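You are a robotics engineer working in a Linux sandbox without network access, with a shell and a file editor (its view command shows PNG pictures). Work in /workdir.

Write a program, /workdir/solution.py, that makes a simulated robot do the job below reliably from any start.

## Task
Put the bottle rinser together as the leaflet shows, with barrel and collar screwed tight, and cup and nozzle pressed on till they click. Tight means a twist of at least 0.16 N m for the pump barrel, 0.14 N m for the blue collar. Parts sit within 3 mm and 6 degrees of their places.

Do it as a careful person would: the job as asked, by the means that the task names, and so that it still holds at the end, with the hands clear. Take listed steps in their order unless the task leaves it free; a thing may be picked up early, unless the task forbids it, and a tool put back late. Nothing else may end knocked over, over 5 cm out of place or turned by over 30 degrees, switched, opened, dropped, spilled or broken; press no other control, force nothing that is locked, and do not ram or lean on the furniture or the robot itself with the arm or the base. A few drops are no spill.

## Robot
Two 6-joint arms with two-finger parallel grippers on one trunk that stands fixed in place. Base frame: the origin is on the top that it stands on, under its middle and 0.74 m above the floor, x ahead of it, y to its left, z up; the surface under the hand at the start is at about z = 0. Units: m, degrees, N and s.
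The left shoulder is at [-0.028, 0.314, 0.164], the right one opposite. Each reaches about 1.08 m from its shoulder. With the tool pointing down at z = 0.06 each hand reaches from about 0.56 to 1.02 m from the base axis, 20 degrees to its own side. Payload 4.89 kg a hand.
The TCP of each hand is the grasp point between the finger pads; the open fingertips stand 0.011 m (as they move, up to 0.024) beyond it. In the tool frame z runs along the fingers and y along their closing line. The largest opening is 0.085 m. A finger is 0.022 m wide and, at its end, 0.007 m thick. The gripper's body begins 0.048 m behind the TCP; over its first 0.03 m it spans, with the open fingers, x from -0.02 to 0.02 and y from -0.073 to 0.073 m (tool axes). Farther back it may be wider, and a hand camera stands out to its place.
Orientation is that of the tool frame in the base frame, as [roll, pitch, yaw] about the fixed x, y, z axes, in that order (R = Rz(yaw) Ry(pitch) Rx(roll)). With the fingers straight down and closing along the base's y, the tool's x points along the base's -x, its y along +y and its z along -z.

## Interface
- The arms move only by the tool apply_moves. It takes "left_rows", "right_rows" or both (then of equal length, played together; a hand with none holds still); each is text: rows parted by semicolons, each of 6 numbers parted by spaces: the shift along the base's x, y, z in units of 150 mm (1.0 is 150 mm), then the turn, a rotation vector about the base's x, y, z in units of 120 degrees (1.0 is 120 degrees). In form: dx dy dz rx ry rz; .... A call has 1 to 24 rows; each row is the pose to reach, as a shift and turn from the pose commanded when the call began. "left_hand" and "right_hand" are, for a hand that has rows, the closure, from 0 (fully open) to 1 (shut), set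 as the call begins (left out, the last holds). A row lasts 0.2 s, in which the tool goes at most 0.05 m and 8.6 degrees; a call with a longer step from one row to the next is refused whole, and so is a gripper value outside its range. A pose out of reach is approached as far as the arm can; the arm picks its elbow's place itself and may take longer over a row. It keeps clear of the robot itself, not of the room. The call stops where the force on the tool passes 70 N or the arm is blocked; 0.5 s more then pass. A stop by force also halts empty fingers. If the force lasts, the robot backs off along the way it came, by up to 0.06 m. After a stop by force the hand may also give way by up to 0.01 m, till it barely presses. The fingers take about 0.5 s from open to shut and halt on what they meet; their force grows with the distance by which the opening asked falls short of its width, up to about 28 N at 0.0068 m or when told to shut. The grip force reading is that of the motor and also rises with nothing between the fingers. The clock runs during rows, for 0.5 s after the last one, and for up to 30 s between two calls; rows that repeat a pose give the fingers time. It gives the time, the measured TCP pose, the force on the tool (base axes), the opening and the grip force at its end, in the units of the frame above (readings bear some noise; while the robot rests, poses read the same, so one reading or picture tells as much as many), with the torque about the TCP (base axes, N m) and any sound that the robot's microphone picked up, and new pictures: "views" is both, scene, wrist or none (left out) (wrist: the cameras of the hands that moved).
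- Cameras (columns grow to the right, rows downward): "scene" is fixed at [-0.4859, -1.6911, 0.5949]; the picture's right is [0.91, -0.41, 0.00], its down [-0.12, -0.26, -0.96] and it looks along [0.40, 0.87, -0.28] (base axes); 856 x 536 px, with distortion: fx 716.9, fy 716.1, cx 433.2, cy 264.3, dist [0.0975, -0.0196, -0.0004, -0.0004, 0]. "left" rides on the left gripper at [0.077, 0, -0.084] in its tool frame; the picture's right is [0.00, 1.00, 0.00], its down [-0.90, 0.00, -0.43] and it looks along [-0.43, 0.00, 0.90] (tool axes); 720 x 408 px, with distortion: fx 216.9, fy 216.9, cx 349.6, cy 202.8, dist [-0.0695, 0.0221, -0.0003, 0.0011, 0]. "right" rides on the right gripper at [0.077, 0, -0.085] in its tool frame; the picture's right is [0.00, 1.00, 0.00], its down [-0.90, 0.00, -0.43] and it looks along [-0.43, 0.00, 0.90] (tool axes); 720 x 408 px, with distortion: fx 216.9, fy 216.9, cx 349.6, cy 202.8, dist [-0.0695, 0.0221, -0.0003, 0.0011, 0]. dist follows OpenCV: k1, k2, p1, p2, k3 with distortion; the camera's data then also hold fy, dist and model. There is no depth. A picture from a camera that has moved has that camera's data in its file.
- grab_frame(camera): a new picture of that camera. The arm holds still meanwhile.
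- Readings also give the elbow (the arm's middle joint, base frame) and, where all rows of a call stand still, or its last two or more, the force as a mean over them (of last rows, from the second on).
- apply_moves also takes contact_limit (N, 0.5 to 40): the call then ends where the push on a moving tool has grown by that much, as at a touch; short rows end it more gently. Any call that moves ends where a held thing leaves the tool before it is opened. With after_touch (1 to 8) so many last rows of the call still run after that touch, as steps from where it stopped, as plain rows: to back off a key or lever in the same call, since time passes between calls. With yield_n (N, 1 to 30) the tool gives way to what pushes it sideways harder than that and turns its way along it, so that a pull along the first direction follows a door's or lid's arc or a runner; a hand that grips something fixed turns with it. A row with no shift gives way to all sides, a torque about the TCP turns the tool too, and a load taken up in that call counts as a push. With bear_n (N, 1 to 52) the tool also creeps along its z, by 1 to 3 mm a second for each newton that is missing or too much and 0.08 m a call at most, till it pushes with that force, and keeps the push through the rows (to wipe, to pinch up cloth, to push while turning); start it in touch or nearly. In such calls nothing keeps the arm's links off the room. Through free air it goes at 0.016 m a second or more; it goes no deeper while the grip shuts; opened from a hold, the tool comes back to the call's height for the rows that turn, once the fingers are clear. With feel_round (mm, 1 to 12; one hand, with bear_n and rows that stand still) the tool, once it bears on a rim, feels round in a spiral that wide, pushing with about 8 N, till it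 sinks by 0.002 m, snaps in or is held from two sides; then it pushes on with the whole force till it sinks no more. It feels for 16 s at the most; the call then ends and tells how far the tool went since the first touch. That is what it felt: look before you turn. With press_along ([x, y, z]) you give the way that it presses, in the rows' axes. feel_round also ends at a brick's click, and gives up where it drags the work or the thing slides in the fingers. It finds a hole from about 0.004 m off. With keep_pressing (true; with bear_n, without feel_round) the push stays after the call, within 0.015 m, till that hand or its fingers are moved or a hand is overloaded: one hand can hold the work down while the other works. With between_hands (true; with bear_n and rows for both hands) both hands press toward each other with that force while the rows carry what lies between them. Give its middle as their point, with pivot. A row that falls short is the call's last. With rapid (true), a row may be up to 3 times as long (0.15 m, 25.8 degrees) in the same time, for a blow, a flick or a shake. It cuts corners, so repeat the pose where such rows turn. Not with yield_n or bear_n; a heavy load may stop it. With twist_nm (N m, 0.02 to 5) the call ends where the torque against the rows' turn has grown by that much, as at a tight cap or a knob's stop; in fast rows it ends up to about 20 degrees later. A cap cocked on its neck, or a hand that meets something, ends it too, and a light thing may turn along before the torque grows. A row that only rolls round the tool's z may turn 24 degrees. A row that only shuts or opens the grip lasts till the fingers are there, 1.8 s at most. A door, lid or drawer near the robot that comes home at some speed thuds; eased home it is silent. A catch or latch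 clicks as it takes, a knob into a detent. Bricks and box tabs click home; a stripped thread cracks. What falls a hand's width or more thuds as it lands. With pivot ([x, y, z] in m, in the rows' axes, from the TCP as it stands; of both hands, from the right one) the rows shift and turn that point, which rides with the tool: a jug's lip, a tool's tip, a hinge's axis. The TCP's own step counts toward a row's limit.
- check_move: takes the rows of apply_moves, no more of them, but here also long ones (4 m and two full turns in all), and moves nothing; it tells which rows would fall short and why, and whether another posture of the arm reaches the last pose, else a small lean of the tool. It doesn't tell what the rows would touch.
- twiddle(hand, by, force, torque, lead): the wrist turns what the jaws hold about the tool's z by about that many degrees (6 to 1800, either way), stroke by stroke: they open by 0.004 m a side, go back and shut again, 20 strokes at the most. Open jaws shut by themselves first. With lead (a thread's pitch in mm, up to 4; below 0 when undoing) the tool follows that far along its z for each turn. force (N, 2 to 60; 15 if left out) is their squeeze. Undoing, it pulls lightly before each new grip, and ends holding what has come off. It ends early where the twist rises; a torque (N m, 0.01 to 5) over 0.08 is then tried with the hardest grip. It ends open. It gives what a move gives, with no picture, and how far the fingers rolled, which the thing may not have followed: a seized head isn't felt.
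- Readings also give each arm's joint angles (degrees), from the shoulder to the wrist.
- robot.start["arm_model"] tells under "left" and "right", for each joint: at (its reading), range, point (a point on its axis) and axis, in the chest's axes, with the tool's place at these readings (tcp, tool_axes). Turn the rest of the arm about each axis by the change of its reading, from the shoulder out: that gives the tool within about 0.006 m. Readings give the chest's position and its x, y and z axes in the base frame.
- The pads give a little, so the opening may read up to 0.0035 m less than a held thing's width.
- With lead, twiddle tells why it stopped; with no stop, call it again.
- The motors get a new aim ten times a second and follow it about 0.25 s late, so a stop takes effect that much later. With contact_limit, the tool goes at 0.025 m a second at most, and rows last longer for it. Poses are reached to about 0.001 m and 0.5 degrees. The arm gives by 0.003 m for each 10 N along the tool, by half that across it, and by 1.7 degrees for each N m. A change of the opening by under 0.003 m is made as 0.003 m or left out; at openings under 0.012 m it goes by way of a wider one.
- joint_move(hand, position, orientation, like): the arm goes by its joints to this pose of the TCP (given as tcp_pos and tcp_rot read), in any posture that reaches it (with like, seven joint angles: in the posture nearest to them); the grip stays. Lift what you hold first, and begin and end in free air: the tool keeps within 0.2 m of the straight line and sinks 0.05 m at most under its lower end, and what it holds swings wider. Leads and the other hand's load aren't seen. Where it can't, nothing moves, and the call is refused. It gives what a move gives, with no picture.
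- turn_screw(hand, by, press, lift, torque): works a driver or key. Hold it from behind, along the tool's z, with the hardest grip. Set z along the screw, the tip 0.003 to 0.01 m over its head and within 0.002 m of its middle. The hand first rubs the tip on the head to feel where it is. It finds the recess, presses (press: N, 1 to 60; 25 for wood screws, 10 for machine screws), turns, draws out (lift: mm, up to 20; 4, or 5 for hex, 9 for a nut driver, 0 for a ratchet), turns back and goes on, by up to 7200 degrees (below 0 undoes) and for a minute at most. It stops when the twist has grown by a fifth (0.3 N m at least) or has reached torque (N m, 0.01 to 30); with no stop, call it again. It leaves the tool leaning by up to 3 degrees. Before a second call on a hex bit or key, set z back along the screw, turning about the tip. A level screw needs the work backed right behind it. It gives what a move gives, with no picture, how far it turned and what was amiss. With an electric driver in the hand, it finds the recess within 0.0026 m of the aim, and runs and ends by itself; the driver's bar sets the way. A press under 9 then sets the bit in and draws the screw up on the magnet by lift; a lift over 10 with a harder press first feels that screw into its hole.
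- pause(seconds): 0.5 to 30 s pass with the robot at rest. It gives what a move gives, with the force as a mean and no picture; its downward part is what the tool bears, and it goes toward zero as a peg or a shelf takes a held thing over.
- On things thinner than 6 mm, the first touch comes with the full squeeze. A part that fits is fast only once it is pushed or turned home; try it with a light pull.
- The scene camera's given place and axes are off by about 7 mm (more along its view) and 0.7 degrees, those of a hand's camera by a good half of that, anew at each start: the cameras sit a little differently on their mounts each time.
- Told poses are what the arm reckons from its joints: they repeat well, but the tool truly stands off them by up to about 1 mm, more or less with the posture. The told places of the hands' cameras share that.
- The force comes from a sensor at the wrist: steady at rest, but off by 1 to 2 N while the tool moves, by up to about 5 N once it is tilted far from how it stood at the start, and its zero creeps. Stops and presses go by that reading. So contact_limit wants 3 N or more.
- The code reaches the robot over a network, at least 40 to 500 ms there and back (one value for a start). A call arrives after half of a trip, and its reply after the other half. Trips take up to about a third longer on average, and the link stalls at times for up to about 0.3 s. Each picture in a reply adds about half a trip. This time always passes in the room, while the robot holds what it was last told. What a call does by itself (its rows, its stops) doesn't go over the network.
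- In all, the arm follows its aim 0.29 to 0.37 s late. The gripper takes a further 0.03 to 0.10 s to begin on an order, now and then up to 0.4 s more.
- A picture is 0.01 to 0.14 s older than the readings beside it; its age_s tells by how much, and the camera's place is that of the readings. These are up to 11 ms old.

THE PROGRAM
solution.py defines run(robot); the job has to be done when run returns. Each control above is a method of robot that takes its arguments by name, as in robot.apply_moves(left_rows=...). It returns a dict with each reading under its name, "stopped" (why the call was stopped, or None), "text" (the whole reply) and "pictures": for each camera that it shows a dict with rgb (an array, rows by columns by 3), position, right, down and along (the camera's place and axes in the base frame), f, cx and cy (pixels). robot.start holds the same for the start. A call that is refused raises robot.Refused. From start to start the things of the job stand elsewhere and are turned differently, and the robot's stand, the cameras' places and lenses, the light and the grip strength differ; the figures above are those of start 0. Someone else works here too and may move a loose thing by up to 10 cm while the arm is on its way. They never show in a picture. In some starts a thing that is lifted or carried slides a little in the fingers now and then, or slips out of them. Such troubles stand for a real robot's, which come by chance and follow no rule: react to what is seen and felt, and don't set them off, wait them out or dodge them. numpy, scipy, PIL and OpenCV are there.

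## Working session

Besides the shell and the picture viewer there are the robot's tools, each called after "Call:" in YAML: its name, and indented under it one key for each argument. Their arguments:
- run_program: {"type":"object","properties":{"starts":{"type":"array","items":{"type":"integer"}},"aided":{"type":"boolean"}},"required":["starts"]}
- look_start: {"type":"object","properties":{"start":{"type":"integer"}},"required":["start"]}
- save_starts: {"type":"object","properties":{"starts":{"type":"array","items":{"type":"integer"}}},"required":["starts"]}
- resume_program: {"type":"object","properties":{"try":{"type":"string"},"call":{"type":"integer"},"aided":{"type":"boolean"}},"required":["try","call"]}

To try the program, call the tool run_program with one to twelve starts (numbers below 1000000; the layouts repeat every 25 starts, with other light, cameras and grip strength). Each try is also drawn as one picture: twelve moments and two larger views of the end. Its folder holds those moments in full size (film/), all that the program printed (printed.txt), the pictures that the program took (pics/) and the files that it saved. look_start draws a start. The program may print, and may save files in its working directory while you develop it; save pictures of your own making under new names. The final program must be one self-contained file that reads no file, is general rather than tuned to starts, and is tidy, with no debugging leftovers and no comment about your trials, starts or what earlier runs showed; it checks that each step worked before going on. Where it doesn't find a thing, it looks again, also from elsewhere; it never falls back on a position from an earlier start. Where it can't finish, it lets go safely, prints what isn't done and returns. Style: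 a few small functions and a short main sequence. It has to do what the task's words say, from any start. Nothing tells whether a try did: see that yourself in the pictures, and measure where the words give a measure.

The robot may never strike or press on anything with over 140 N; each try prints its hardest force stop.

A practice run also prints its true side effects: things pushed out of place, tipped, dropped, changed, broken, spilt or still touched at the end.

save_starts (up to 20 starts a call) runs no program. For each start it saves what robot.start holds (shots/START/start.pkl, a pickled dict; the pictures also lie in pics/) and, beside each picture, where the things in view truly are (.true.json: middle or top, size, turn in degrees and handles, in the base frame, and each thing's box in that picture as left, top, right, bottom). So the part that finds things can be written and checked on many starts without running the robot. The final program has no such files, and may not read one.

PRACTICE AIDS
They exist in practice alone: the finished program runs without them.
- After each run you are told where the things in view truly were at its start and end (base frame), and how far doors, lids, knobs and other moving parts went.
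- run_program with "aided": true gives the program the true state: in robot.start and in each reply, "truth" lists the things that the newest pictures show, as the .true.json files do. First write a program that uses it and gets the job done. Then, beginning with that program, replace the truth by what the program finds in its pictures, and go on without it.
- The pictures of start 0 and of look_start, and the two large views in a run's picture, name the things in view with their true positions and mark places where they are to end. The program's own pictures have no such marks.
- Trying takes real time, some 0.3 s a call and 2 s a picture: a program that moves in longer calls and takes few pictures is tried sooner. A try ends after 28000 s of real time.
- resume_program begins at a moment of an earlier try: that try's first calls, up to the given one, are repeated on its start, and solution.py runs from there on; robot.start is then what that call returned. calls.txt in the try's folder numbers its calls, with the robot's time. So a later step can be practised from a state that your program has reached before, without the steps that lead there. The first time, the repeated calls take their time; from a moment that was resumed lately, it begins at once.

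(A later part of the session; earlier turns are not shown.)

```bash
cd /workdir/dev; cat s7_handling.py
```

```text
# ---------------------------------------------------------------- picking up and setting down

HOVER, RISE = 0.08, 0.05  # how far back the hand stops to look, and how far a part is first lifted
SAFE_GAP = 4 * MM
STEEPEST = 62  # degrees that the hand may lean when it sets a part down


@dataclass
class Grip:
    """A way to hold a part."""
    hand: str
    part: Part
    taken_from: np.ndarray  # the part's pose on the table
    swivel: np.ndarray  # how it turns there, in its own frame, as the fingers close
    in_hand: np.ndarray  # its pose in the tool frame
    width: float  # the fingers' gap on it
    opening: float  # and on their way to it

    def tool(self, pose):
        return pose @ inverse(self.in_hand)


def grip_pose(part, pose, waist, slant, bearing, roll):
    """The tool pose whose pads close on a part at a (radius, height), with the fingertips off what it rests on."""
    radius, height = waist
    if slant or lean(pose) > 1:
        height = min(height, 0.7 * part.height)
    tips = aimed(place(pose, height * Z), slant, bearing, roll) @ frame(0.012 * Z)
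    tips[2, 3] = max(tips[2, 3], part.lowest(pose) + 0.002 + 0.011 * np.sin(np.radians(slant)))
    return backed(tips, fingertip(2 * radius))


def handling_course(tool):
    return [tool, backed(tool, HOVER / 2), backed(tool, HOVER), shifted(tool, RISE * Z)]


def finger_gap(part, in_hand, width):
    """The least gap between a part and the hand at this opening."""
    fingers = hand_balls(width)
    return (part.gap(place(inverse(in_hand), fingers[:, :3])) - fingers[:, 3]).min()


def grips_at(rig, part, pose, hands, slants, waist, skew):
    """Yields the merit and the grip for each way to close on a waist, that many degrees out of square (90: end to end)."""
    lying, gripped = np.hypot(*pose[:2, 2]) > 0.1, spun(pose, place(pose, waist[1] * Z), np.fmod(skew, 90))
    bearings = np.degrees(np.arctan2(pose[1, 2], pose[0, 2])) + skew + np.arange(0, 360, 180 if lying else 15)
    width, swivel = 2 * waist[0], inverse(pose) @ gripped
    tools = [grip_pose(part, gripped, waist, slant, bearing, roll)
             for slant, bearing in product(slants, bearings) for roll in ((0, 180) if slant else (0,))]
    tools = [tool for tool in tools if abs(finger_gap(part, inverse(tool) @ gripped, width)) < 2.5 * MM]
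    courses = np.array([handling_course(tool) for tool in tools])
    for hand, slack in product(hands, (0.024, 0.012)) if tools else ():
        for tool, gap in zip(tools, room_along(rig, hand, courses, width + slack, skip=[part])):
            if gap > SAFE_GAP and finger_gap(part, inverse(tool) @ pose, width + slack) > 2 * MM:
                merit = min(gap, 0.02) + slack / 4 - 0.002 * stride(joints_for(hand, tool)[0], rig.joints(hand))
                squared = pose if lying else frame_along(pose[:3, 3], pose[:3, 2], tool[:3, 1])
                grip = Grip(hand, part, squared, swivel, inverse(tool) @ squared @ swivel, width, width + slack)
                yield merit + 0.002 * rig.whim(), grip


def grips(rig, part, pose, hands, slants):
    """Yields the ways to take a part that rests at this pose: square ones first, and of those the roomiest."""
    holds = [(waist, 0) for waist in part.waists[:1 if lean(pose) < 1 else None]]
    if 45 < lean(pose) < 135:
        holds += product(part.waists, (20, -20))
        holds += [((part.height / 2,) * 2, 90)] if part.height < 0.06 else []
    for hold in holds:
        for _, grip in sorted(grips_at(rig, part, pose, hands, slants, *hold), key=lambda pair: -pair[0]):
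            yield grip


def free_spots(rig, part):
    """Bare places, well within the table and off the shoulders' sweep, where a part could be set down."""
    places = square((6, 12), 0.035).reshape(-1, 3) + (0.33, -0.02, 0.03)
    room = [thing.gap(place(inverse(pose), places)) for thing, pose in rig.things.items() if thing is not part]
    room.append(np.linalg.norm(places - POLE[0, :3], axis=1) - 0.12)
    room += [np.linalg.norm((places - place(MIRROR[hand], SHOULDER))[:, :2], axis=1) - 0.2 for hand in HANDS]
    room, spots = np.min(room, axis=0), []
    for k in np.argsort(0.08 * np.linalg.norm(places - middle_of(rig, BASIN), axis=1) - np.minimum(room, 0.11)):
        if room[k] > part.span + 0.01 and all(np.linalg.norm(places[k] - spot) > 0.07 for spot in spots):
            spots.append(places[k])
    return spots[:12]


def set_downs(rig, grip, tilts):
    """Yields poses in which a part, held like this, can be set down on the table."""
    for tilt in tilts:
        poses = [grip.part.resting(0 * X, tilt, bearing) @ frame(turn=spin * Z)
                 for bearing in range(0, 360, 20) for spin in ((0, 180) if tilt % 180 else (0,))]
        poses = np.array([pose for pose in poses if lean(grip.tool(pose), POINTING_DOWN) < STEEPEST])
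        for spot in free_spots(rig, grip.part) if len(poses) else ():
            there = shifted(poses, spot * (1, 1, 0))
            courses = np.array([handling_course(grip.tool(pose)) for pose in there])
            gaps = room_along(rig, grip.hand, courses, grip.opening, skip=[grip.part])
            yield from (there[k] for k in np.argsort(-gaps)[:6 if tilt % 180 else 1] if gaps[k] > 2 * SAFE_GAP)


def plan_move(rig, part, pose, hands, set_down_count):
    """The grip, and the pose to set the part down in, that start its way into one of the hands, upright."""
    if not set_down_count:
        return next(((grip, None) for grip in grips(rig, part, pose, hands, [0])), None) if lean(pose) < 1 else None
    tilts = [0] if set_down_count == 1 else sorted({90, *part.tilts} - {180}, key=lambda tilt: (tilt not in part.tilts, -tilt))
    moves = ((grip, target) for grip in grips(rig, part, pose, HANDS, (0, 10, 20, 33, 45, 55))
             for target in islice(set_downs(rig, grip, tilts), 6))
    return next((move for move in islice(moves, 60) if plan_move(rig, part, move[1], hands, set_down_count - 1)), None)


def look_round(rig, hand):
    """A picture from here and, if there is room to roll the wrist, one from another side."""
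    tool, pictures = rig.tool(hand), []
    for roll in (80, -80, 50, -50):
        poses = line(tool, tool @ frame(turn=roll * Z))
        joints = joints_for(hand, poses)
        if np.abs(joints - rig.joints(hand)).max() < 90 and clearance(
                rig, hand, joints, rig.carried(hand), fellow=rig.body(other(hand))).min() > 0.01:
            play(rig, hand, [*poses, poses[-1]])
            pictures.append(snap(rig, hand))
            glide(rig, hand, tool)
            break
    return pictures + [snap(rig, hand)]


def check_grip(rig, picture):
    """Notes how far a picture shows the held part to have slid in the fingers; raises Trouble if that is much."""
    grip, fits = rig.held[picture.hand], []
    if grip.part in ENCLOSED:  # too faint to judge, and they have room to spare
        return
    pads, down = (fingertip(grip.width) - 0.012) * Z, -picture.tool[2, :3] * (1, 0, 1)
    plumb = lean(grip.in_hand, POINTING_DOWN) < 2
    turns, spread = ([0], (1e-5, 0.002, 1e-2)) if plumb else ((0, -12, 12, -24, 24, -36, 36), (0.002, 0.002, 4))
    for turn, drop in product(turns, np.arange(5) * 4 * MM):
        def slid(values):
            return frame(pads + drop * down + (values[0], 0, values[1]), (turn + values[2]) * Y) @ shifted(grip.in_hand, -pads)

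        values, matched = fit(grip.part, [picture], lambda v, _: inverse(rig.mounts[grip.hand]) @ slid(v), spread)
        fits.append((matched + (0.03 if plumb else 0.15) * (not fits), slid(values)))
    matched, in_hand = max(fits, key=lambda pair: pair[0])
    print('grip', grip.part.name, plumb, round(fits[0][0], 2), round(matched, 2), turn_between(grip.in_hand, in_hand)[1].round(1), ((in_hand - grip.in_hand)[:3, 3] * 1000).round(1))  # DEBUG
    much = distance(in_hand, grip.in_hand) > 4.5 * MM or lean(in_hand, grip.in_hand) > 4
    if matched > 0.42 and (much or plumb):
        rig.held[grip.hand] = replace(grip, in_hand=in_hand)
        if much:
            raise Trouble(f"the {grip.part.name} has slid in the fingers")


def close_on(rig, grip, pose):
    """Goes in from the hovering pose and closes the fingers on a part at this pose."""
    hand, tool = grip.hand, grip.tool(pose)
    glide(rig, hand, backed(tool, HOVER - 0.02))
    if not glide(rig, hand, tool, 0.005, contact_limit=5):
        glide(rig, hand, tool)
        set_width(rig, hand, 0)
    if abs(rig.width(hand) - grip.width) > 4 * MM:
        set_width(rig, hand, grip.opening)
        glide(rig, hand, backed(tool, HOVER))
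        raise Trouble(f"the fingers did not close on the {grip.part.name}")
    in_hand = inverse(rig.tool(hand)) @ pose
    in_hand[1, 3] = grip.in_hand[1, 3]
    rig.held[hand] = replace(grip, in_hand=in_hand)
    rig.things.pop(grip.part, None)


def pick_up(rig, grip):
    """Takes a part and lifts it; returns False if a close look shows that it lies otherwise than planned."""
    hand, part, planned = grip.hand, grip.part, grip.taken_from
    go(rig, hand, backed(grip.tool(planned @ grip.swivel), HOVER))
    set_width(rig, hand, grip.opening)
    if not review_around(rig, part, look_round(rig, hand)):
        return False
    pose = frame_along(rig.things[part][:3, 3], rig.things[part][:3, 2], planned[:3, 1])
    course = handling_course(grip.tool(pose @ grip.swivel))
    gap = room_along(rig, hand, np.array([course]), grip.opening, skip=[part])[0]
    if distance(planned, pose) > 0.015 or lean(planned, pose) > 10 or gap < SAFE_GAP / 2:
        return False
    close_on(rig, grip, pose @ grip.swivel)
    glide(rig, hand, shifted(rig.tool(hand), RISE * Z))
    return True


def unload(rig, hand):
    """Rises by as much as the arm has given under its push."""
    push = max(rig.reading[f"{hand}_wrist_force"][2], 0)
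    glide(rig, hand, shifted(rig.tool(hand), 0.3 * MM * push * Z))


def let_go(rig, hand):
    """Opens the fingers and draws them back clear of the part."""
    set_width(rig, hand, rig.release(hand).width + 0.012)
    glide(rig, hand, backed(rig.tool(hand), HOVER), 0.01)


def set_down(rig, hand, pose):
    """Lowers the held part till it touches the table, leaves it there in this pose, and looks how it has settled."""
    part = rig.held[hand].part
    go(rig, hand, shifted(rig.held[hand].tool(pose), RISE * Z))
    check_grip(rig, snap(rig, hand))
    tool = rig.held[hand].tool(pose)
    glide(rig, hand, shifted(tool, 0.01 * Z), 0.005, contact_limit=4)
    glide(rig, hand, shifted(tool, -0.004 * Z), 0.002, contact_limit=3)
    print('set down', part.name, ((rig.tool(hand) - tool)[:3, 3] * 1000).round(1))  # DEBUG
    let_go(rig, hand)
    rig.note(part, pose)
    review_around(rig, part, [snap(rig, hand)])


def clear_hands(rig):
    """Takes the hands away from the work, and sets down what they still hold."""
    lift_clear(rig)
    for hand, grip in list(rig.held.items()):
        target = next(set_downs(rig, grip, sorted(grip.part.tilts)), None)
        if target is None:
            raise Trouble(f"there is no place to put the {grip.part.name} down")
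        set_down(rig, hand, target)


def stand_ready(rig, part):
    """Stands a part where a hand that can work over the basin can take it from above; returns that grip."""
    for attempt in range(8):
        if part not in rig.things and not search(rig, part):
            raise Trouble(f"the {part.name} is nowhere to be seen")
        if part is BARREL and not attempt and 45 < lean(rig.things[part]) < 135:
            look_at_barrel_end(rig)
        hands = [hand for hand in HANDS if len(free_arc(rig, hand, part)) > 7]
        moves = (plan_move(rig, part, rig.things[part], hands, count) for count in range(3))
        grip, target = next(filter(None, moves), (None, None))
        if grip is None:
            raise Trouble(f"no hand can get at the {part.name}")
        print('move', part.name, grip.hand, hands, 'slant', round(lean(grip.tool(grip.taken_from), POINTING_DOWN)), round(grip.opening, 3), None if target is None else (target[:3, 3].round(3), round(lean(target))))  # DEBUG
        if target is None:
            return grip
        if pick_up(rig, grip):
            set_down(rig, grip.hand, target)
    raise Trouble(f"the {part.name} could not be stood ready")


def fetch(rig, part):
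    """Gets a part into a hand, upright and gripped from above; returns the hand."""
    for _ in range(4):
        grip = stand_ready(rig, part)
        if pick_up(rig, grip):
            return grip.hand
    raise Trouble(f"the {part.name} could not be got hold of")
```

```bash
cd /workdir/dev; cat s8_job.py; cat wrapper.py build.sh ed.py data.py
```

```text
# ---------------------------------------------------------------- putting the rinser together

ROLL_STEP = 8  # degrees
# The height of each part's foot when it is let go, or when it first meets its thread or its catch.
ENGAGED = {BARREL: 0.014, BALL: 0.091, SPRING: 0.051, PLUNGER: 0.071, COLLAR: 0.085, CUP: 0.128, NOZZLE: 0.142}
PUSH = 12  # N, while screwing


def stack_top(rig):
    return max([BASIN.height] + [SEATS[part] + part.height for part in rig.fitted])


def working_height(part):
    """How low a part's foot goes while it is in the hand."""
    return SEATS[part] if part in TIGHT else ENGAGED[part]


def free_arc(rig, hand, part):
    """The longest run of clockwise rolls, as tool poses over a part's seat, for which there is room."""
    low = shifted(rig.things[BASIN], working_height(part) * Z)
    tools = [shifted(grip_pose(part, frame(), part.waists[0], 0, -roll, 0), low[:3, 3]) for roll in range(0, 360, ROLL_STEP)]
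    rise = (stack_top(rig) + 0.015 - low[2, 3]) * Z
    courses = np.array([[tool, shifted(tool, rise)] for tool in tools])
    free = np.tile(room_along(rig, hand, courses, 2 * part.waists[0, 0] + 0.014, skip=[part, *rig.fitted]) > 0.007, 2)
    rolls = np.tile(joints_for(hand, tools)[:, 5], 2)
    runs = [[]]
    for k in range(len(free)):
        if not free[k] or abs(rolls[k] - rolls[k - 1]) > 2 * ROLL_STEP:
            runs.append([])
        if free[k]:
            runs[-1].append(tools[k % len(tools)])
    return max(runs, key=len)


def foot_of(rig, hand):
    return (rig.tool(hand) @ rig.held[hand].in_hand)[:3, 3]


def over_basin(rig, hand, roll, height):
    """The tool pose, rolled like `roll`, that holds the part upright on the basin's axis with its foot at a height."""
    in_hand = rig.held[hand].in_hand
    return frame_along(rig.things[BASIN][:3, 3] + height * Z, Z, (roll @ in_hand)[:3, 1]) @ inverse(in_hand)


def line_up(rig, hand):
    """Carries the held part over the basin and centres it there by sight; returns the rolls that it can take."""
    part = rig.held[hand].part
    for _ in range(4):
        arc, before = free_arc(rig, hand, part), rig.things[BASIN]
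        if not arc:
            raise Trouble(f"the {hand} hand has no room over the basin")
        if part not in TIGHT:
            arc = arc[len(arc) // 6:len(arc) - len(arc) // 6]
            arc = [arc[np.argmin(stride(joints_for(hand, arc), rig.joints(hand)))]]
        go(rig, hand, over_basin(rig, hand, arc[0], stack_top(rig) + 0.015))
        picture = snap(rig, hand)
        if not review(rig, BASIN, [picture]):
            spot_things(rig, [BASIN], survey(rig, SURVEY))
        elif distance(before, rig.things[BASIN]) < 0.006:
            check_grip(rig, picture)
            return arc
    raise Trouble("the basin is not where it was seen")


def lower_in(rig, hand, roll):
    """Lowers the held part into its place, feeling for the opening if it lands on a rim."""
    part, mouth = rig.held[hand].part, stack_top(rig) if rig.fitted else BOSS_TOP
    engaged, above = ENGAGED[part], over_basin(rig, hand, roll, stack_top(rig) + 0.015)
    for _ in range(2):
        glide(rig, hand, over_basin(rig, hand, roll, max(mouth + 0.008, engaged)))
    lowest = over_basin(rig, hand, roll, engaged - (0 if part in ENCLOSED else 0.004))
    for feeling in ({}, {"feel_round": 4}, {"feel_round": 6}, None):
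        touched = glide(rig, hand, shifted(rig.tool(hand), (lowest - rig.tool(hand))[2, 3] * Z), 0.003, contact_limit=3.5)
        print('lowered', part.name, bool(touched), round((foot_of(rig, hand)[2] - engaged) * 1000, 1))  # DEBUG
        if not touched and part is PLUNGER:
            raise Trouble("the plunger meets no spring")
        if not touched or foot_of(rig, hand)[2] < engaged + 0.003:
            return
        if feeling is not None:
            play(rig, hand, [rig.tool(hand)] * 5, bear_n=8, **feeling)
            unload(rig, hand)
    if part not in TIGHT and not rig.clicked:  # a thread or a catch that has taken would lift the basin
        glide(rig, hand, shifted(rig.tool(hand), (above - rig.tool(hand))[2, 3] * Z), 0.01)
        raise Trouble(f"the {part.name} does not go in")


def turn(rig, hand, degrees, step=ROLL_STEP, **options):
    """Turns the tool clockwise about the held part's axis; returns why it was stopped, or None."""
    for some in np.array_split(np.arange(degrees // step), degrees // step // 25 + 1):
        tool, foot = rig.tool(hand), foot_of(rig, hand)
        if play(rig, hand, [spun(tool, foot, -step * (k + 1)) for k in range(len(some))], **options):
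            break
    return rig.reading["stopped"]


def tighten(rig, hand):
    """Turns on by a little at a time till the twist is twice what is asked; returns the twist."""
    play(rig, hand, [rig.tool(hand)] * 3, bear_n=PUSH)
    for _ in range(8):
        turn(rig, hand, 2, 1, bear_n=PUSH)
        twist = rig.reading[f"{hand}_ft_torque"][2]
        if twist > 2 * TIGHT[rig.held[hand].part]:
            break
    return twist


def screw_tight(rig, hand, arc):
    """Screws the held part down stroke by stroke, pushing so that the basin stays still, till it is tight."""
    grip, stroke = rig.held[hand], ROLL_STEP * (len(arc) - 2)
    height = min(ENGAGED[grip.part], foot_of(rig, hand)[2])
    for _ in range(1600 // stroke + 2):
        play(rig, hand, [rig.tool(hand)] * 3, bear_n=PUSH)
        start, twist = rig.tool(hand), 0
        if turn(rig, hand, stroke, bear_n=PUSH, twist_nm=0.25):
            twist = tighten(rig, hand)
        height += (rig.tool(hand) - start)[2, 3]
        print('stroke', grip.part.name, twist, round((height - SEATS[grip.part]) * 1000, 1), round((foot_of(rig, hand)[2] - SEATS[grip.part]) * 1000, 1))  # DEBUG
        unload(rig, hand)
        if twist > 2 * TIGHT[grip.part]:
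            if height > SEATS[grip.part] + 0.004:
                raise Trouble(f"the {grip.part.name} jams before it is down")
            return
        set_width(rig, hand, grip.width + 0.012)
        rolls = arc[:np.argmin([np.linalg.norm(turn_between(roll, rig.tool(hand))) for roll in arc[1:]]) + 2]
        axis = np.append(foot_of(rig, hand)[:2] - rig.things[BASIN][:2, 3], 0)
        play(rig, hand, [shifted(over_basin(rig, hand, roll, height), axis) for roll in [*rolls[::-1], arc[0]]])
        set_width(rig, hand, 0)
    raise Trouble(f"the {grip.part.name} does not get tight")


def press_home(rig, hand):
    """Presses the held part down till it clicks."""
    part = rig.held[hand].part
    for push in (12, 24, 34):
        if not rig.clicked:
            play(rig, hand, [rig.tool(hand)] * 6, bear_n=push)
            print('press', part.name, push, rig.clicked, round((foot_of(rig, hand)[2] - SEATS[part]) * 1000, 1))  # DEBUG
    unload(rig, hand)
    if not rig.clicked:
        raise Trouble(f"the {part.name} does not click")


def bring(rig, part):
    """Fetches a part and sets it on the stack; returns the hand that holds it and the rolls that this can take."""
    hand = fetch(rig, part)
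    rig.clicked = False
    arc = line_up(rig, hand)
    lower_in(rig, hand, arc[0])
    return hand, arc


def has_landed(rig, part):
    """Whether a part that was lost or let go over the stack has come to rest in its place there."""
    if part in rig.things or part not in rig.last_seen:
        return False
    if np.linalg.norm((rig.last_seen[part] - rig.things[BASIN])[:2, 3]) > 0.05:
        return False
    if part in ENCLOSED:
        return not search(rig, part)
    return on_stack(rig, part, look_at(rig, part, shifted(rig.seat(part), 0.005 * Z), 0.13))


def take_on_stack(rig, part):
    """Grips a part that sits on the stack; returns the hand and the rolls that it can take."""
    hand = max(HANDS, key=lambda hand: len(free_arc(rig, hand, part)))
    arc, width = free_arc(rig, hand, part), 2 * part.waists[0, 0]
    low = shifted(rig.things[BASIN], working_height(part) * Z)
    pose = shifted(rig.things[BASIN], min(ENGAGED[part], rig.last_seen[part][2, 3]) * Z)
    grip = Grip(hand, part, pose, np.eye(4), inverse(arc[0]) @ low, width, width + 0.014)
    go(rig, hand, backed(grip.tool(pose), HOVER))
    set_width(rig, hand, grip.opening)
    close_on(rig, grip, pose)
    return hand, arc


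def fasten(rig, hand, arc):
    """Screws or presses the held part home if it needs that, lets go, and looks whether it has stayed."""
    part = rig.held[hand].part
    try:
        if part in TIGHT:
            screw_tight(rig, hand, arc)
        elif part in PRESSED:
            press_home(rig, hand)
    finally:
        if hand in rig.held:
            let_go(rig, hand)
    pictures = [snap(rig, hand)]
    if part in ENCLOSED: print('beside', part.name, find(part, pictures, *basin_floor(rig))[1])  # DEBUG
    if part not in ENCLOSED and not on_stack(rig, part, pictures):
        raise Trouble(f"the {part.name} has not stayed in its place")


def fit_part(rig, part):
    if not has_landed(rig, part):
        fasten(rig, *bring(rig, part))
    elif part in (*TIGHT, *PRESSED):
        fasten(rig, *take_on_stack(rig, part))
    rig.fitted.append(part)
    rig.note(part, rig.seat(part))


def insist(rig, step, part):
    """Does a step with a part, and tries again when it goes wrong."""
    rig.robot.tag = part.name  # DEBUG
    for rig.setbacks in range(7):
        try:
            if rig.setbacks:
                clear_hands(rig)
            return step(rig, part)
        except Trouble as trouble:
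            print(f"Trying again: {trouble}.")
    raise Trouble(f"the {part.name} could not be fitted")


def run(robot):
    rig = Rig(robot)
    try:
        take_stock(rig)
        for part in LOOSE[::-1]:
            insist(rig, stand_ready, part)
        for part in LOOSE:
            insist(rig, fit_part, part)
        print("The rinser is put together.")
    except Trouble as trouble:
        print(f"Stopped: {trouble}. Not fitted: {', '.join(part.name for part in LOOSE if part not in rig.fitted)}.")
    with suppress(Trouble):
        clear_hands(rig)
import sys
sys.path.insert(0,'/workdir/dev')
import rinser
from rec import logged
_init=rinser.Rig.__init__
def init(s,robot): _init(s,robot); robot.rig=s
rinser.Rig.__init__=init
def run(robot): logged(rinser.run,robot)
#!/bin/bash
cd /workdir/dev; cat s[0-9]_*.py > rinser.py
"""Development only: sub(file, old, new) and redef(file, name, text)."""
import re
def sub(f,old,new):
    s=open('/workdir/dev/'+f).read(); assert s.count(old)==1,(f,old[:60],s.count(old)); open('/workdir/dev/'+f,'w').write(s.replace(old,new))
def redef(f,name,text):
    s=open('/workdir/dev/'+f).read(); m=re.search(r'^(def|class) '+name+r'\b.*?(?=\n\n\n|\Z)',s,re.S|re.M); assert m,name
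    new=s[:m.start()]+text.strip('\n')+s[m.end():] if text.strip() else s[:m.start()].rstrip('\n')+s[m.end():]
    open('/workdir/dev/'+f,'w').write(new.rstrip('\n')+'\n')
"""Development only: load recorded pictures."""
import glob,pickle,os,rinser as M,numpy as np,cv2
from truthlib import *
class _R: pass
def load(run,pattern='v*.pkl'):
    run=run if run.startswith('/') else '/workdir/runs/'+run
    s=int(run.split('start')[-1])
    first=sorted(glob.glob(run+'/v00[12]_*_.pkl'))
    r=_R()
    if first:
        recs=[pickle.load(open(f,'rb')) for f in first]
        r.start=dict(recs[0]['read'],pictures={x['cam']:x for x in recs})
    else: r.start=pickle.load(open(f'/workdir/shots/{s}/start.pkl','rb'))
    rig=M.Rig(r); pics=[]
    for f in sorted(glob.glob(run+'/'+pattern)):
        rec=pickle.load(open(f,'rb'))
        if rec.get('cam') not in M.HANDS: continue
        st=rec.get('state')
        if st:
            import copy; rig=copy.copy(rig); N={t.name:t for t in M.THINGS}
            rig.things={N[k]:v for k,v in st['things'].items()}; rig.mounts=st['mounts']; rig.fitted=[N[k] for k in st['fitted']]
            rig.held={h:M.Grip(h,N[n],ih,np.eye(4),ih,w,w) for h,(n,ih,w) in st['held'].items()}
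        rig.reading=rec['read']; p=M.Picture(rig,rec['cam'],rec['rgb']); p.tag=rec.get('tag',os.path.basename(f)[5:-4]); p.truth=rec['truth']; p.fresh=rec.get('fresh'); p.file=f; p.raw=rec['rgb']; p.read=rec['read']; p.call=rec.get('call'); pics.append(p)
    return rig,pics
def overlay(p,thing,pose,scale=5,half=40,col=(0,255,255),img=None):
    c=p.project(place(pose,thing.middle)); x0,y0=int(c[0])-half,int(c[1])-half
    src=p.raw[:,:,::-1] if img is None else img
    A=np.array([[scale,0,-x0*scale],[0,scale,-y0*scale]],float)
    im=cv2.warpAffine(np.ascontiguousarray(src),A,(2*half*scale,)*2,flags=cv2.INTER_CUBIC)
    pts,_=thing.edges(place(inverse(pose),p.camera[:3,3])); w=place(pose,pts); w=w[p.shows(w,but=thing)]
    for u,v in (p.project(w)-(x0,y0))*scale: cv2.circle(im,(int(round(u)),int(round(v))),1,col,-1)
    return im
def tile(ims,cols,out):
    ims=[cv2.resize(i,ims[0].shape[1::-1],interpolation=cv2.INTER_AREA) for i in ims]
    while len(ims)%cols: ims.append(ims[0]*0)
    cv2.imwrite(out,np.vstack([np.hstack(ims[i:i+cols]) for i in range(0,len(ims),cols)]))
```

```bash
cd /workdir/dev; cat t_spring.py; cat /tmp/sp.py; ls -la /tmp/springs.pkl; cat rec.py; ls ../runs | tail -50 | tr '\n' ' '
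```

```text
"""Development only: spring evidence, true springs against decoys."""
import sys,inspect
from data import *
import rinser as M
src=inspect.getsource(M.colour_images)
old=[l for l in src.split('\n') if l.startswith('    steel =')][0]
VAR={'now':old,
'lo':"    steel = ramp(grain / np.median(grain[2::4, 2::4][grey]), 2.2, 5) * pale",
'cl':"    steel = ramp(cv2.morphologyEx(grain, cv2.MORPH_CLOSE, np.ones((7, 7))) / np.median(grain[2::4, 2::4][grey]), 3, 7) * pale",
'cl5':"    steel = ramp(cv2.morphologyEx(grain, cv2.MORPH_CLOSE, np.ones((7, 7))) / np.median(grain[2::4, 2::4][grey]), 2.6, 5) * pale",
'op':"    steel = ramp(cv2.morphologyEx(cv2.morphologyEx(grain, cv2.MORPH_CLOSE, np.ones((7, 7))),cv2.MORPH_OPEN,np.ones((7,7))) / np.median(grain[2::4, 2::4][grey]), 2.2, 4.5) * pale",
'e3':"    steel = ramp(cv2.erode(cv2.dilate(grain, np.ones((7, 7))), np.ones((9, 9))) / np.median(grain[2::4, 2::4][grey]), 2.6, 5.5) * pale",
'e5':"    steel = ramp(cv2.erode(cv2.dilate(grain, np.ones((7, 7))), np.ones((11, 11))) / np.median(grain[2::4, 2::4][grey]), 2.2, 4.5) * pale",
'e4':"    steel = ramp(cv2.erode(cv2.dilate(grain, np.ones((7, 7))), np.ones((11, 11))) / np.median(grain[2::4, 2::4][grey]), 2.5, 6) * pale",
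'e2':"    steel = ramp(cv2.erode(cv2.dilate(grain, np.ones((5, 5))), np.ones((9, 9))) / np.median(grain[2::4, 2::4][grey]), 2, 4) * pale",
}
L=pickle.load(open('/tmp/springs.pkl','rb')); pos=[]
for f,P in L:
    rig,(p,)=load(os.path.dirname(f),os.path.basename(f))
    if np.linalg.norm((P-p.rig.things[BASIN])[:2,3])>.1: pos.append((p,P))
neg=[]
for run in sorted(glob.glob('/workdir/runs/01[59]_*'))[::1]:
    fs=sorted(glob.glob(run+'/v*_ball.pkl'))[:1]+sorted(glob.glob(run+'/v*_plunger.pkl'))[-5:-4]+sorted(glob.glob(run+'/v*_nozzle.pkl'))[:1]
    for f in fs:
        rig,(p,)=load(run,os.path.basename(f)); neg.append(p)
for name in sys.argv[1:]:
    exec(src.replace(old,VAR[name]),M.__dict__)
    ps=[]
    for p,P in pos:
        pose,s=find(SPRING,[p],SPRING.beneath(P),0); ps.append((s,np.linalg.norm(place(pose,SPRING.middle)-place(P,SPRING.middle))*1000))
    ns=[]
    for p in neg:
        at=p.on_level([[360,200]],0)[0]; keep=dict(p.rig.things)
        t=p.truth.get('pump spring')
        if t: p.rig.things[Part('x','',[(0,0),(22,0),(22,70),(0,70)])]=frame(np.array(t['centre'])*(1,1,0))
        pose,s=find(SPRING,[p],at*(1,1,0),.13); ns.append((round(float(s),2),p.file[-23:-11])); p.rig.things=keep
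    ps=np.array(ps); print(name,'true',np.sort(ps[:,0])[:10].round(2),np.median(ps[:,0]).round(2),'err',np.sort(ps[:,1])[-5:].round(1),'decoy',sorted(ns)[-6:],flush=True)
import sys; sys.path.insert(0,'/workdir/dev')
from data import *
import pickle
# gather close pictures of the spring on the table from all runs
out=[]
for run in sorted(glob.glob('/workdir/runs/01[459]_*')):
    rig,pics=load(run,'v*_spring.pkl'); n=0
    for p in pics:
        t=p.fresh.get('pump spring')
        if not t or p.rig.held or t['centre'][2]>.036: continue
        P=true_pose(SPRING,t); P=SPRING.resting(np.array(t['centre'])*(1,1,0),0 if t['tilt']<45 or t['tilt']>135 else 90,t['yaw'])
        d=np.linalg.norm(p.camera[:3,3]-t['centre'])
        if d<.29 and p.share_of(SPRING,P)>.6 and n<6: out.append((p.file,P)); n+=1
pickle.dump(out,open('/tmp/springs.pkl','wb')); print(len(out))
-rw-r--r-- 1 agent agent 13018 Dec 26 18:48 /tmp/springs.pkl
"""Development only: wraps the robot, keeps every picture with readings and truth."""
import pickle, numpy as np, time
class Recorder:
    def __init__(s, robot, verbose=True):
        s._r=robot; s.start=robot.start; s.last=robot.start; s.truth={}; s.n=0; s.tag=''; s.calls=0; s.verbose=verbose
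        s._note(robot.start,'start')
    def _note(s,d,name):
        if 'left_tcp_pos' in d: s.last=d
        t=d.get('truth'); fresh={}
        if t:
            for th in (t['things'] if isinstance(t,dict) else t):
                if th['name']!='leaflet' or abs(th['centre'][1])<.62: fresh.setdefault(th['name'],th)
            s.truth.update(fresh)
        for cam,p in (d.get('pictures') or {}).items():
            if cam=='scene': continue
            rec=dict(p); rec.update(cam=cam,truth=dict(s.truth),fresh=fresh,tag=s.tag,call=s.calls,
                read={k:v for k,v in s.last.items() if k not in('pictures','truth','arm_model','text')})
            rig=s.__dict__.get('rig')
            if rig: rec['state']=dict(things={k.name:v for k,v in rig.things.items()},held={h:(g.part.name,g.in_hand,g.width) for h,g in rig.held.items()},mounts=dict(rig.mounts),fitted=[p.name for p in rig.fitted])
            if s.verbose: print(f'      [v{s.n+1:03d} #{s.calls}]')
            s.n+=1; pickle.dump(rec,open(f'v{s.n:03d}_{cam[0]}_{s.tag}.pkl','wb'))
        return d
    def __getattr__(s,name):
        f=getattr(s._r,name)
        if name=='Refused' or not callable(f): return f
        def call(**kw):
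            s.calls+=1
            d=f(**kw)
            if s.verbose and name!='grab_frame':
                opts={k:(round(v,3) if isinstance(v,float) else v) for k,v in kw.items() if not k.endswith('_rows') and k!='views'}
                h='left' if 'left_rows' in kw else 'right'
                if (opts or d.get('stopped')) and 'left_tcp_pos' in d:
                    heard=[l for l in d['text'].split('\n') if 'heard' in l or 'felt' in l or 'feel' in l]
                    print(f"      #{s.calls} t={d['t']} {h[0]} {opts} pos={d[h+'_tcp_pos']} rot={d[h+'_tcp_rot']} F={d[h+'_wrist_force']} T={d[h+'_ft_torque']} w={d[h+'_width']} {heard or ''} {(d.get('stopped') or '')[:100]}")
                elif 'heard' in d['text']:
                    print(f"      #{s.calls} t={d['t']}",[l for l in d['text'].split('\n') if 'heard' in l])
                odd=[l for l in d['text'].split('\n') if any(w in l for w in ('short','reach','itself','clear'))]
                if odd: print(f"NOTE #{s.calls} t={d.get('t')}",odd)
            return s._note(d,name)
        return call

import contextlib, traceback
def logged(work,robot):
    with open('log.txt','w',buffering=1) as f, contextlib.redirect_stdout(f):
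        try: work(Recorder(robot))
        except Exception: traceback.print_exc(file=f); bad=True
        else: bad=False
    if bad: print('CRASH (see log)')
010_start1 011_start0 011_start17 011_start19 011_start8 013_start25 013_start27 013_start28 013_start29 013_start30 013_start31 013_start32 013_start34 013_start35 013_start36 013_start43 013_start48 014_start51 014_start54 014_start55 014_start60 014_start62 014_start64 015_start50 015_start52 015_start53 015_start56 015_start57 015_start58 015_start59 015_start61 015_start63 015_start65 015_start66 015_start67 016_start50 017_start53 018_start1 019_start68 019_start69 019_start70 019_start71 019_start72 019_start73 019_start74 019_start75 019_start76 019_start77 019_start78 019_start79 
```

```bash
cd /workdir/dev; export OMP_NUM_THREADS=1; cat truthlib.py; ls ../runs/019_start75 | head -30 | tr '\n' ' '; grep -E "^spot|^calib" ../runs/019_start7[4-9]/log.txt | cut -c12-
```

```text
"""Development only: truth -> poses."""
from rinser import *
NAMES={'rinser basin':BASIN,'valve ball':BALL,'pump spring':SPRING,'pump plunger':PLUNGER,'pump barrel':BARREL,'blue collar':COLLAR,'neck cup':CUP,'spray nozzle':NOZZLE,'little dish':DISH}
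def true_pose(part,t):
    az=t['yaw']+(90 if part is BARREL else 0)
    P=frame(turn=(0,0,az))@frame(turn=(0,t['tilt'] if part is not BALL else 0,0))
    P[:3,3]=np.array(t['centre'])-P[:3,:3]@part.middle
    return P
def true_leaflet(t):
    return frame((t['centre'][0],t['centre'][1],0),(0,0,t['yaw']+90))@frame((-0.02,0,0))
def fill(rig,truth):
    for n,t in truth.items():
        if n in NAMES: rig.things[NAMES[n]]=true_pose(NAMES[n],t)
        if n=='leaflet': rig.things[LEAFLET]=true_leaflet(t)
calls.txt film film.png log.txt pics printed.txt solution.py v001_r_.pkl v002_l_.pkl v003_l_.pkl v004_l_.pkl v005_l_.pkl v006_l_.pkl v007_r_.pkl v008_r_.pkl v009_r_.pkl v010_r_.pkl v011_l_.pkl v012_l_.pkl v013_l_.pkl v014_l_.pkl v015_l_.pkl v016_l_.pkl v017_r_.pkl v018_r_.pkl v019_r_.pkl v020_r_.pkl v021_r_.pkl v022_r_.pkl v023_l_.pkl _start74/log.txt:spot leaflet 0.44 [ 0.569 -0.365  0.132]
_start74/log.txt:spot basin 0.56 [ 0.255 -0.113  0.026]
_start74/log.txt:calib left 6 [-0.0008 -0.0034 -0.0018  0.311   0.3685  0.1514  0.0031 -0.0052] 0.8482972
_start74/log.txt:calib right 6 [ 5.90e-03 -4.00e-04  2.00e-03  1.32e-01  4.25e-01  6.48e-02  4.00e-04
_start74/log.txt:spot leaflet 0.48 [ 0.58  -0.357  0.132]
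_start74/log.txt:spot cup 0.86 [ 0.231 -0.384  0.018]
_start74/log.txt:spot collar 0.85 [ 0.377 -0.346  0.01 ]
_start74/log.txt:spot nozzle 0.57 [ 0.387 -0.537  0.008]
_start74/log.txt:spot ball 0.86 [0.26  0.085 0.008]
_start74/log.txt:spot barrel 0.75 [0.168 0.189 0.017]
_start74/log.txt:spot plunger 0.25 [ 0.5   -0.578  0.009]
_start74/log.txt:spot spring 0.55 [0.327 0.342 0.03 ]
_start74/log.txt:spot dish 0.25 [0.261 0.169 0.004]
_start75/log.txt:spot leaflet 0.52 [ 0.409 -0.283  0.132]
_start75/log.txt:spot basin 0.37 [ 0.057 -0.179  0.026]
_start75/log.txt:calib left 6 [ 0.0007 -0.0057 -0.0021 -0.058   0.3067  0.1499 -0.0085 -0.0028] 0.875741
_start75/log.txt:calib right 6 [-0.0015  0.0061 -0.0057 -0.0123 -0.0497  0.0538  0.0007 -0.0004] 0.8363699
_start75/log.txt:spot leaflet 0.61 [ 0.412 -0.29   0.132]
_start75/log.txt:spot cup 0.78 [ 0.221 -0.347  0.018]
_start75/log.txt:spot collar 0.58 [ 0.261 -0.553  0.01 ]
_start75/log.txt:spot nozzle -0.08 [-0.057 -0.461  0.008]
_start75/log.txt:spot ball 0.81 [0.146 0.007 0.008]
_start75/log.txt:spot barrel 0.7 [0.171 0.241 0.017]
_start75/log.txt:spot plunger 0.68 [0.095 0.022 0.041]
_start75/log.txt:spot spring 0.49 [ 0.273 -0.22   0.03 ]
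_start75/log.txt:spot dish 0.32 [0.111 0.119 0.004]
_start75/log.txt:spot nozzle 0.38 [-0.056 -0.461  0.008]
_start76/log.txt:spot leaflet 0.39 [ 0.595 -0.345  0.132]
_start76/log.txt:spot basin 0.71 [ 0.387 -0.067  0.026]
_start76/log.txt:calib left 6 [-2.000e-04  2.400e-03  7.500e-03 -3.790e-02 -2.363e-01 -7.380e-02
_start76/log.txt:calib right 6 [-3.700e-03 -3.000e-03 -6.000e-04 -4.418e-01  2.198e-01  8.990e-02
_start76/log.txt:spot leaflet 0.59 [ 0.611 -0.346  0.132]
_start76/log.txt:spot cup 0.85 [ 0.416 -0.235  0.018]
_start76/log.txt:spot collar 0.81 [ 0.302 -0.351  0.01 ]
_start76/log.txt:spot nozzle 0.57 [ 0.34  -0.47   0.008]
_start76/log.txt:spot ball 0.84 [ 0.186 -0.08   0.008]
_start76/log.txt:spot barrel 0.82 [0.597 0.082 0.017]
_start76/log.txt:spot plunger 0.8 [0.22  0.073 0.041]
_start76/log.txt:spot spring 0.38 [0.522 0.227 0.03 ]
_start76/log.txt:spot dish 0.17 [0.312 0.117 0.004]
_start77/log.txt:spot leaflet 0.48 [ 0.514 -0.194  0.132]
_start77/log.txt:spot basin 0.59 [ 0.2   -0.022  0.026]
_start77/log.txt:calib left 6 [ 0.0019 -0.0006 -0.001  -0.464   0.2171  0.0621 -0.0037 -0.0025] 0.7955731
_start77/log.txt:calib right 6 [ 0.0027  0.0039  0.0059 -0.2896  0.3541  0.0536 -0.0004 -0.    ] 0.8492498
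_start77/log.txt:spot leaflet 0.63 [ 0.519 -0.192  0.132]
_start77/log.txt:spot cup 0.84 [ 0.266 -0.175  0.018]
_start77/log.txt:spot collar 0.83 [ 0.346 -0.163  0.01 ]
_start77/log.txt:spot nozzle 0.81 [0.369 0.034 0.008]
_start77/log.txt:spot ball 0.75 [0.252 0.214 0.008]
_start77/log.txt:spot barrel 0.72 [0.14  0.147 0.017]
_start77/log.txt:spot plunger 0.83 [0.237 0.145 0.041]
_start77/log.txt:spot spring 0.25 [0.423 0.317 0.03 ]
_start77/log.txt:spot dish 0.26 [0.211 0.314 0.004]
_start78/log.txt:spot leaflet 0.47 [ 0.527 -0.34   0.132]
_start78/log.txt:spot basin 0.66 [ 0.242 -0.167  0.026]
_start78/log.txt:calib left 6 [ 0.0006  0.0039 -0.0019  0.1937  0.2787  0.0703  0.001   0.0003] 0.8490529
_start78/log.txt:calib right 6 [-3.000e-04  0.000e+00 -1.400e-03  5.940e-02  2.795e-01  1.107e-01
_start78/log.txt:spot leaflet 0.63 [ 0.529 -0.34   0.132]
_start78/log.txt:spot cup 0.8 [ 0.355 -0.422  0.018]
_start78/log.txt:spot collar 0.78 [ 0.241 -0.47   0.01 ]
_start78/log.txt:spot nozzle 0.76 [ 0.245 -0.381  0.008]
_start78/log.txt:spot ball 0.85 [0.139 0.006 0.008]
_start78/log.txt:spot barrel 0.79 [0.28  0.056 0.017]
_start78/log.txt:spot plunger 0.8 [ 0.439 -0.067  0.041]
_start78/log.txt:spot spring 0.64 [0.209 0.274 0.03 ]
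_start78/log.txt:spot dish 0.22 [0.211 0.119 0.004]
_start79/log.txt:spot leaflet 0.41 [ 0.608 -0.372  0.132]
_start79/log.txt:spot basin 0.65 [ 0.219 -0.138  0.026]
_start79/log.txt:calib left 6 [ 0.0009  0.0048  0.0021  0.0387 -0.0558 -0.0672 -0.0008  0.0007] 0.8871853
_start79/log.txt:calib right 6 [-0.0003 -0.0019  0.0095 -0.2942  0.1203  0.066   0.0009 -0.0006] 0.72642034
_start79/log.txt:spot leaflet 0.5 [ 0.622 -0.375  0.132]
_start79/log.txt:spot cup 0.82 [ 0.376 -0.302  0.018]
_start79/log.txt:spot collar 0.75 [ 0.28  -0.459  0.01 ]
_start79/log.txt:spot nozzle 0.69 [ 0.465 -0.362  0.008]
_start79/log.txt:spot ball 0.85 [ 0.387 -0.018  0.008]
_start79/log.txt:spot barrel 0.69 [0.558 0.133 0.017]
_start79/log.txt:spot plunger 0.81 [0.276 0.055 0.041]
_start79/log.txt:spot spring 0.28 [ 0.591 -0.028  0.03 ]
_start79/log.txt:spot dish 0.21 [0.307 0.119 0.003]
```

```bash
cd /workdir/dev; export OMP_NUM_THREADS=1; grep -vE "^      " ../runs/019_start74/log.txt | cut -c1-220 | sed -n 14,140p; cat ../runs/019_start74/printed.txt | head -50 | cut -c1-300
```

```text
spot spring 0.55 [0.327 0.342 0.03 ]
spot dish 0.25 [0.261 0.169 0.004]
move nozzle right ['left', 'right'] slant 33 0.038 (array([0.424, 0.059, 0.01 ]), 94)
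review plunger 0 0.35 [16.2 14.5 32.1] 0
review plunger 0.13 0.26 [126.  -13.6  32.1] 0
review nozzle 0 0.83 [-0.4 -0.6  0. ] 94
grip nozzle False 0.76 0.76 -0.6 [ 0.2  0.  -0.7]
set down nozzle [ 0.1  0.2 -0.7]
review nozzle 0 0.77 [-2.2  4.2  0. ] 94
move nozzle right ['left', 'right'] slant 45 0.038 (array([0.4 , 0.05, 0.  ]), 0)
review nozzle 0 0.84 [ 1.1  0.4 -0. ] 94
grip nozzle False 0.79 0.79 0.5 [ 0.4  0.  -0.2]
set down nozzle [-0.1 -0.1 -0. ]
review basin 0 0.29 [ 0.8 -2.7  0. ] 0
review basin 0.13 0.29 [ 0.9 -2.7  0. ] 0
review nozzle 0 0.75 [-0.2  0.2  0. ] 0
move nozzle right ['left', 'right'] slant 0 0.038 None
move cup left ['left', 'right'] slant 0 0.074 None
move collar right ['left', 'right'] slant 0 0.069 None
move plunger right ['left', 'right'] slant 10 0.036 (array([ 0.501, -0.029,  0.015]), 98)
review plunger 0 0.3 [ 6.6 13.6 32.1] 0
review plunger 0.13 0.31 [ 7.1 13.4 32.1] 0
search plunger 0 0.19 (array([ 0.502, -0.562,  0.041]), 0)
review plunger 0 0.32 [0.3 1.8 0. ] 0
review plunger 0.13 0.31 [0.5 1.5 0. ] 0
search plunger 2 0 None
search plunger 0 0.59 (array([0.083, 0.039, 0.041]), 0)
review plunger 0 0.68 [0.1 1.3 0. ] 0
move plunger right ['left', 'right'] slant 0 0.036 None
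move spring left ['left', 'right'] slant 0 0.048 None
move ball right ['left', 'right'] slant 0 0.04 None
face 0.84 0.38
move barrel left ['left', 'right'] slant 33 0.058 (array([ 0.47 , -0.055, -0.   ]), 0)
review dish 0 -0.12 [-11.5   0.8   0. ] 0
review dish 0.13 -0.02 [-8.6 -3.7  0. ] 0
review barrel 0 0.82 [ 0.1  1.1 -0. ] 90
face 0.73 1.59
grip barrel False 0.84 0.84 0.1 [-4.4  0.   3.1]
Trying again: the barrel has slid in the fingers.
grip barrel False 0.86 0.86 -2.0 [-2.   0.  -1.4]
set down barrel [0.5 0.2 1.7]
review basin 0 0.45 [-1.5 -0.5  0. ] 0
review barrel 0 0.66 [0.1 1.3 0. ] 0
face 0.81 2.52
move barrel left ['left', 'right'] slant 0 0.058 None
move barrel left ['left', 'right'] slant 0 0.058 None
review nozzle 0 0.79 [-0.3  0.6  0. ] 0
review barrel 0 0.81 [0.5 0.5 0.3] 180
face 0.89 2.23
SABOTAGE barrel table
Trying again: the barrel has slipped out of the fingers.
search barrel 0 0.5 (array([ 0.388, -0.055,  0.017]), 90)
review barrel 0 0.72 [-0.4  0.3 -0. ] 90
face 0.86 0.4
move barrel left ['left', 'right'] slant 33 0.058 (array([ 0.47 , -0.055, -0.   ]), 0)
review nozzle 0 0.77 [0.4 0.3 0. ] 0
review barrel 0 0.67 [-0.5  0.7 -0. ] 90
grip barrel False 0.64 0.64 -0.9 [-0.1  0.  -0.2]
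set down barrel [ 0.1 -0.3  0.3]
review basin 0 0.47 [-0.1  0.4  0. ] 0
review nozzle 0 0.77 [-0.6 -0.1  0. ] 0
review barrel 0 0.56 [-0.4 -0.7  0. ] 0
face 0.7 2.52
move barrel left ['left', 'right'] slant 0 0.058 None
review basin 0 0.44 [20.3  3.   0. ] 0
review basin 0.13 0.44 [20.3  3.   0. ] 0
review nozzle 0 0.69 [ 0.3 -0.1  0. ] 0
review barrel 0 0.79 [0.6 0.6 0. ] 0
face 0.89 1.79
review basin 0 0.71 [ 0.8  0.5 -0. ] 0
grip barrel True 0.7 0.7 -0.0 [-0.  0. -1.]
lowered barrel True 0.9
stroke barrel 0 6.1 7.0
stroke barrel 0 3.5 3.4
stroke barrel 0 1.1 1.1
stroke barrel 0.68 0.1 0.3
review basin 0 0.68 [ 1.3 -2.2  0. ] 0
on stack barrel [np.float32(0.95), np.float32(0.96), np.float32(0.95), np.float32(0.9)]
move ball left ['left', 'right'] slant 0 0.04 None
review dish 0 0.18 [-0.7  1.   0. ] 0
review dish 0.13 0.21 [-20.2   1.4  -0. ] 0
review ball 0 0.87 [-0.3  0.1  0. ] 0
SABOTAGE ball axis
review basin 0 0.77 [-0. -0. -0.] 0
Trying again: the ball has slipped out of the fingers.
search ball 0 0 None
search ball 2 0.02 (array([ 0.209, -0.075,  0.012]), 0)
search ball 0 0 None
search ball 2 0.04 (array([ 0.209, -0.074,  0.012]), 0)
search ball 0 0 None
search ball 2 0.04 (array([ 0.209, -0.074,  0.012]), 0)
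move spring right ['left', 'right'] slant 0 0.048 None
review spring 0 0.72 [ 1.3 -0.3  0. ] 0
Trying again: the spring has slipped out of the fingers.
search spring 0 0.33 (array([0.354, 0.373, 0.013]), 90)
review spring 0 0.63 [ 0.8 -0.   0. ] 90
move spring left ['left', 'right'] slant 45 0.048 (array([ 0.47 , -0.055,  0.   ]), 0)
review spring 0 0.76 [-0.6  0.   0. ] 90
move spring left ['left', 'right'] slant 33 0.048 (array([ 0.47 , -0.055,  0.   ]), 0)
review spring 0 0.63 [ 0.  -0.5 -0. ] 90
move spring left ['left', 'right'] slant 45 0.048 (array([ 0.47 , -0.055,  0.   ]), 0)
review spring 0 0.76 [-0.   0.8  0. ] 90
move spring left ['left', 'right'] slant 33 0.048 (array([ 0.47 , -0.055,  0.   ]), 0)
review spring 0 0.64 [ 0.2 -0.5  0. ] 90
move spring left ['left', 'right'] slant 45 0.048 (array([ 0.47 , -0.055,  0.   ]), 0)
review spring 0 0.76 [0.1 0.3 0. ] 90
move spring left ['left', 'right'] slant 33 0.048 (array([ 0.47 , -0.055,  0.   ]), 0)
review spring 0 0.71 [ 0.2 -0.6  0. ] 90
set down spring [ 0.3 -0.6 -0.8]
review nozzle 0 0.85 [-0.3 -1.3  0. ] 0
review spring 0 0.64 [  3.5 -19.4 -17. ] 90
move spring left ['left', 'right'] slant 33 0.048 (array([ 0.47 , -0.055,  0.   ]), 0)
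review spring 0 0.77 [-3.2 16.6 17. ] 0
move spring left ['left', 'right'] slant 0 0.048 None
review nozzle 0 0.8 [ 0.2  1.  -0. ] 0
review spring 0 0.72 [0.7 0.9 0. ] 0
SABOTAGE spring table
Trying again: the spring has slipped out of the fingers.
search spring 0 0.42 (array([ 0.488, -0.039,  0.03 ]), 0)
review nozzle 0 0.69 [ 0.6 -0.2  0. ] 0
review spring 0 0.62 [-0.5 -1.2 -0. ] 0
move spring left ['left', 'right'] slant 0 0.048 None
review nozzle 0 0.73 [-0.6  0.4  0. ] 0
review spring 0 0.71 [-0.3  0.5  0. ] 0
review basin 0 0.7 [-0.1 -0.1  0. ] 0
lowered spring False -0.5
beside spring -0.006690553028362967
```

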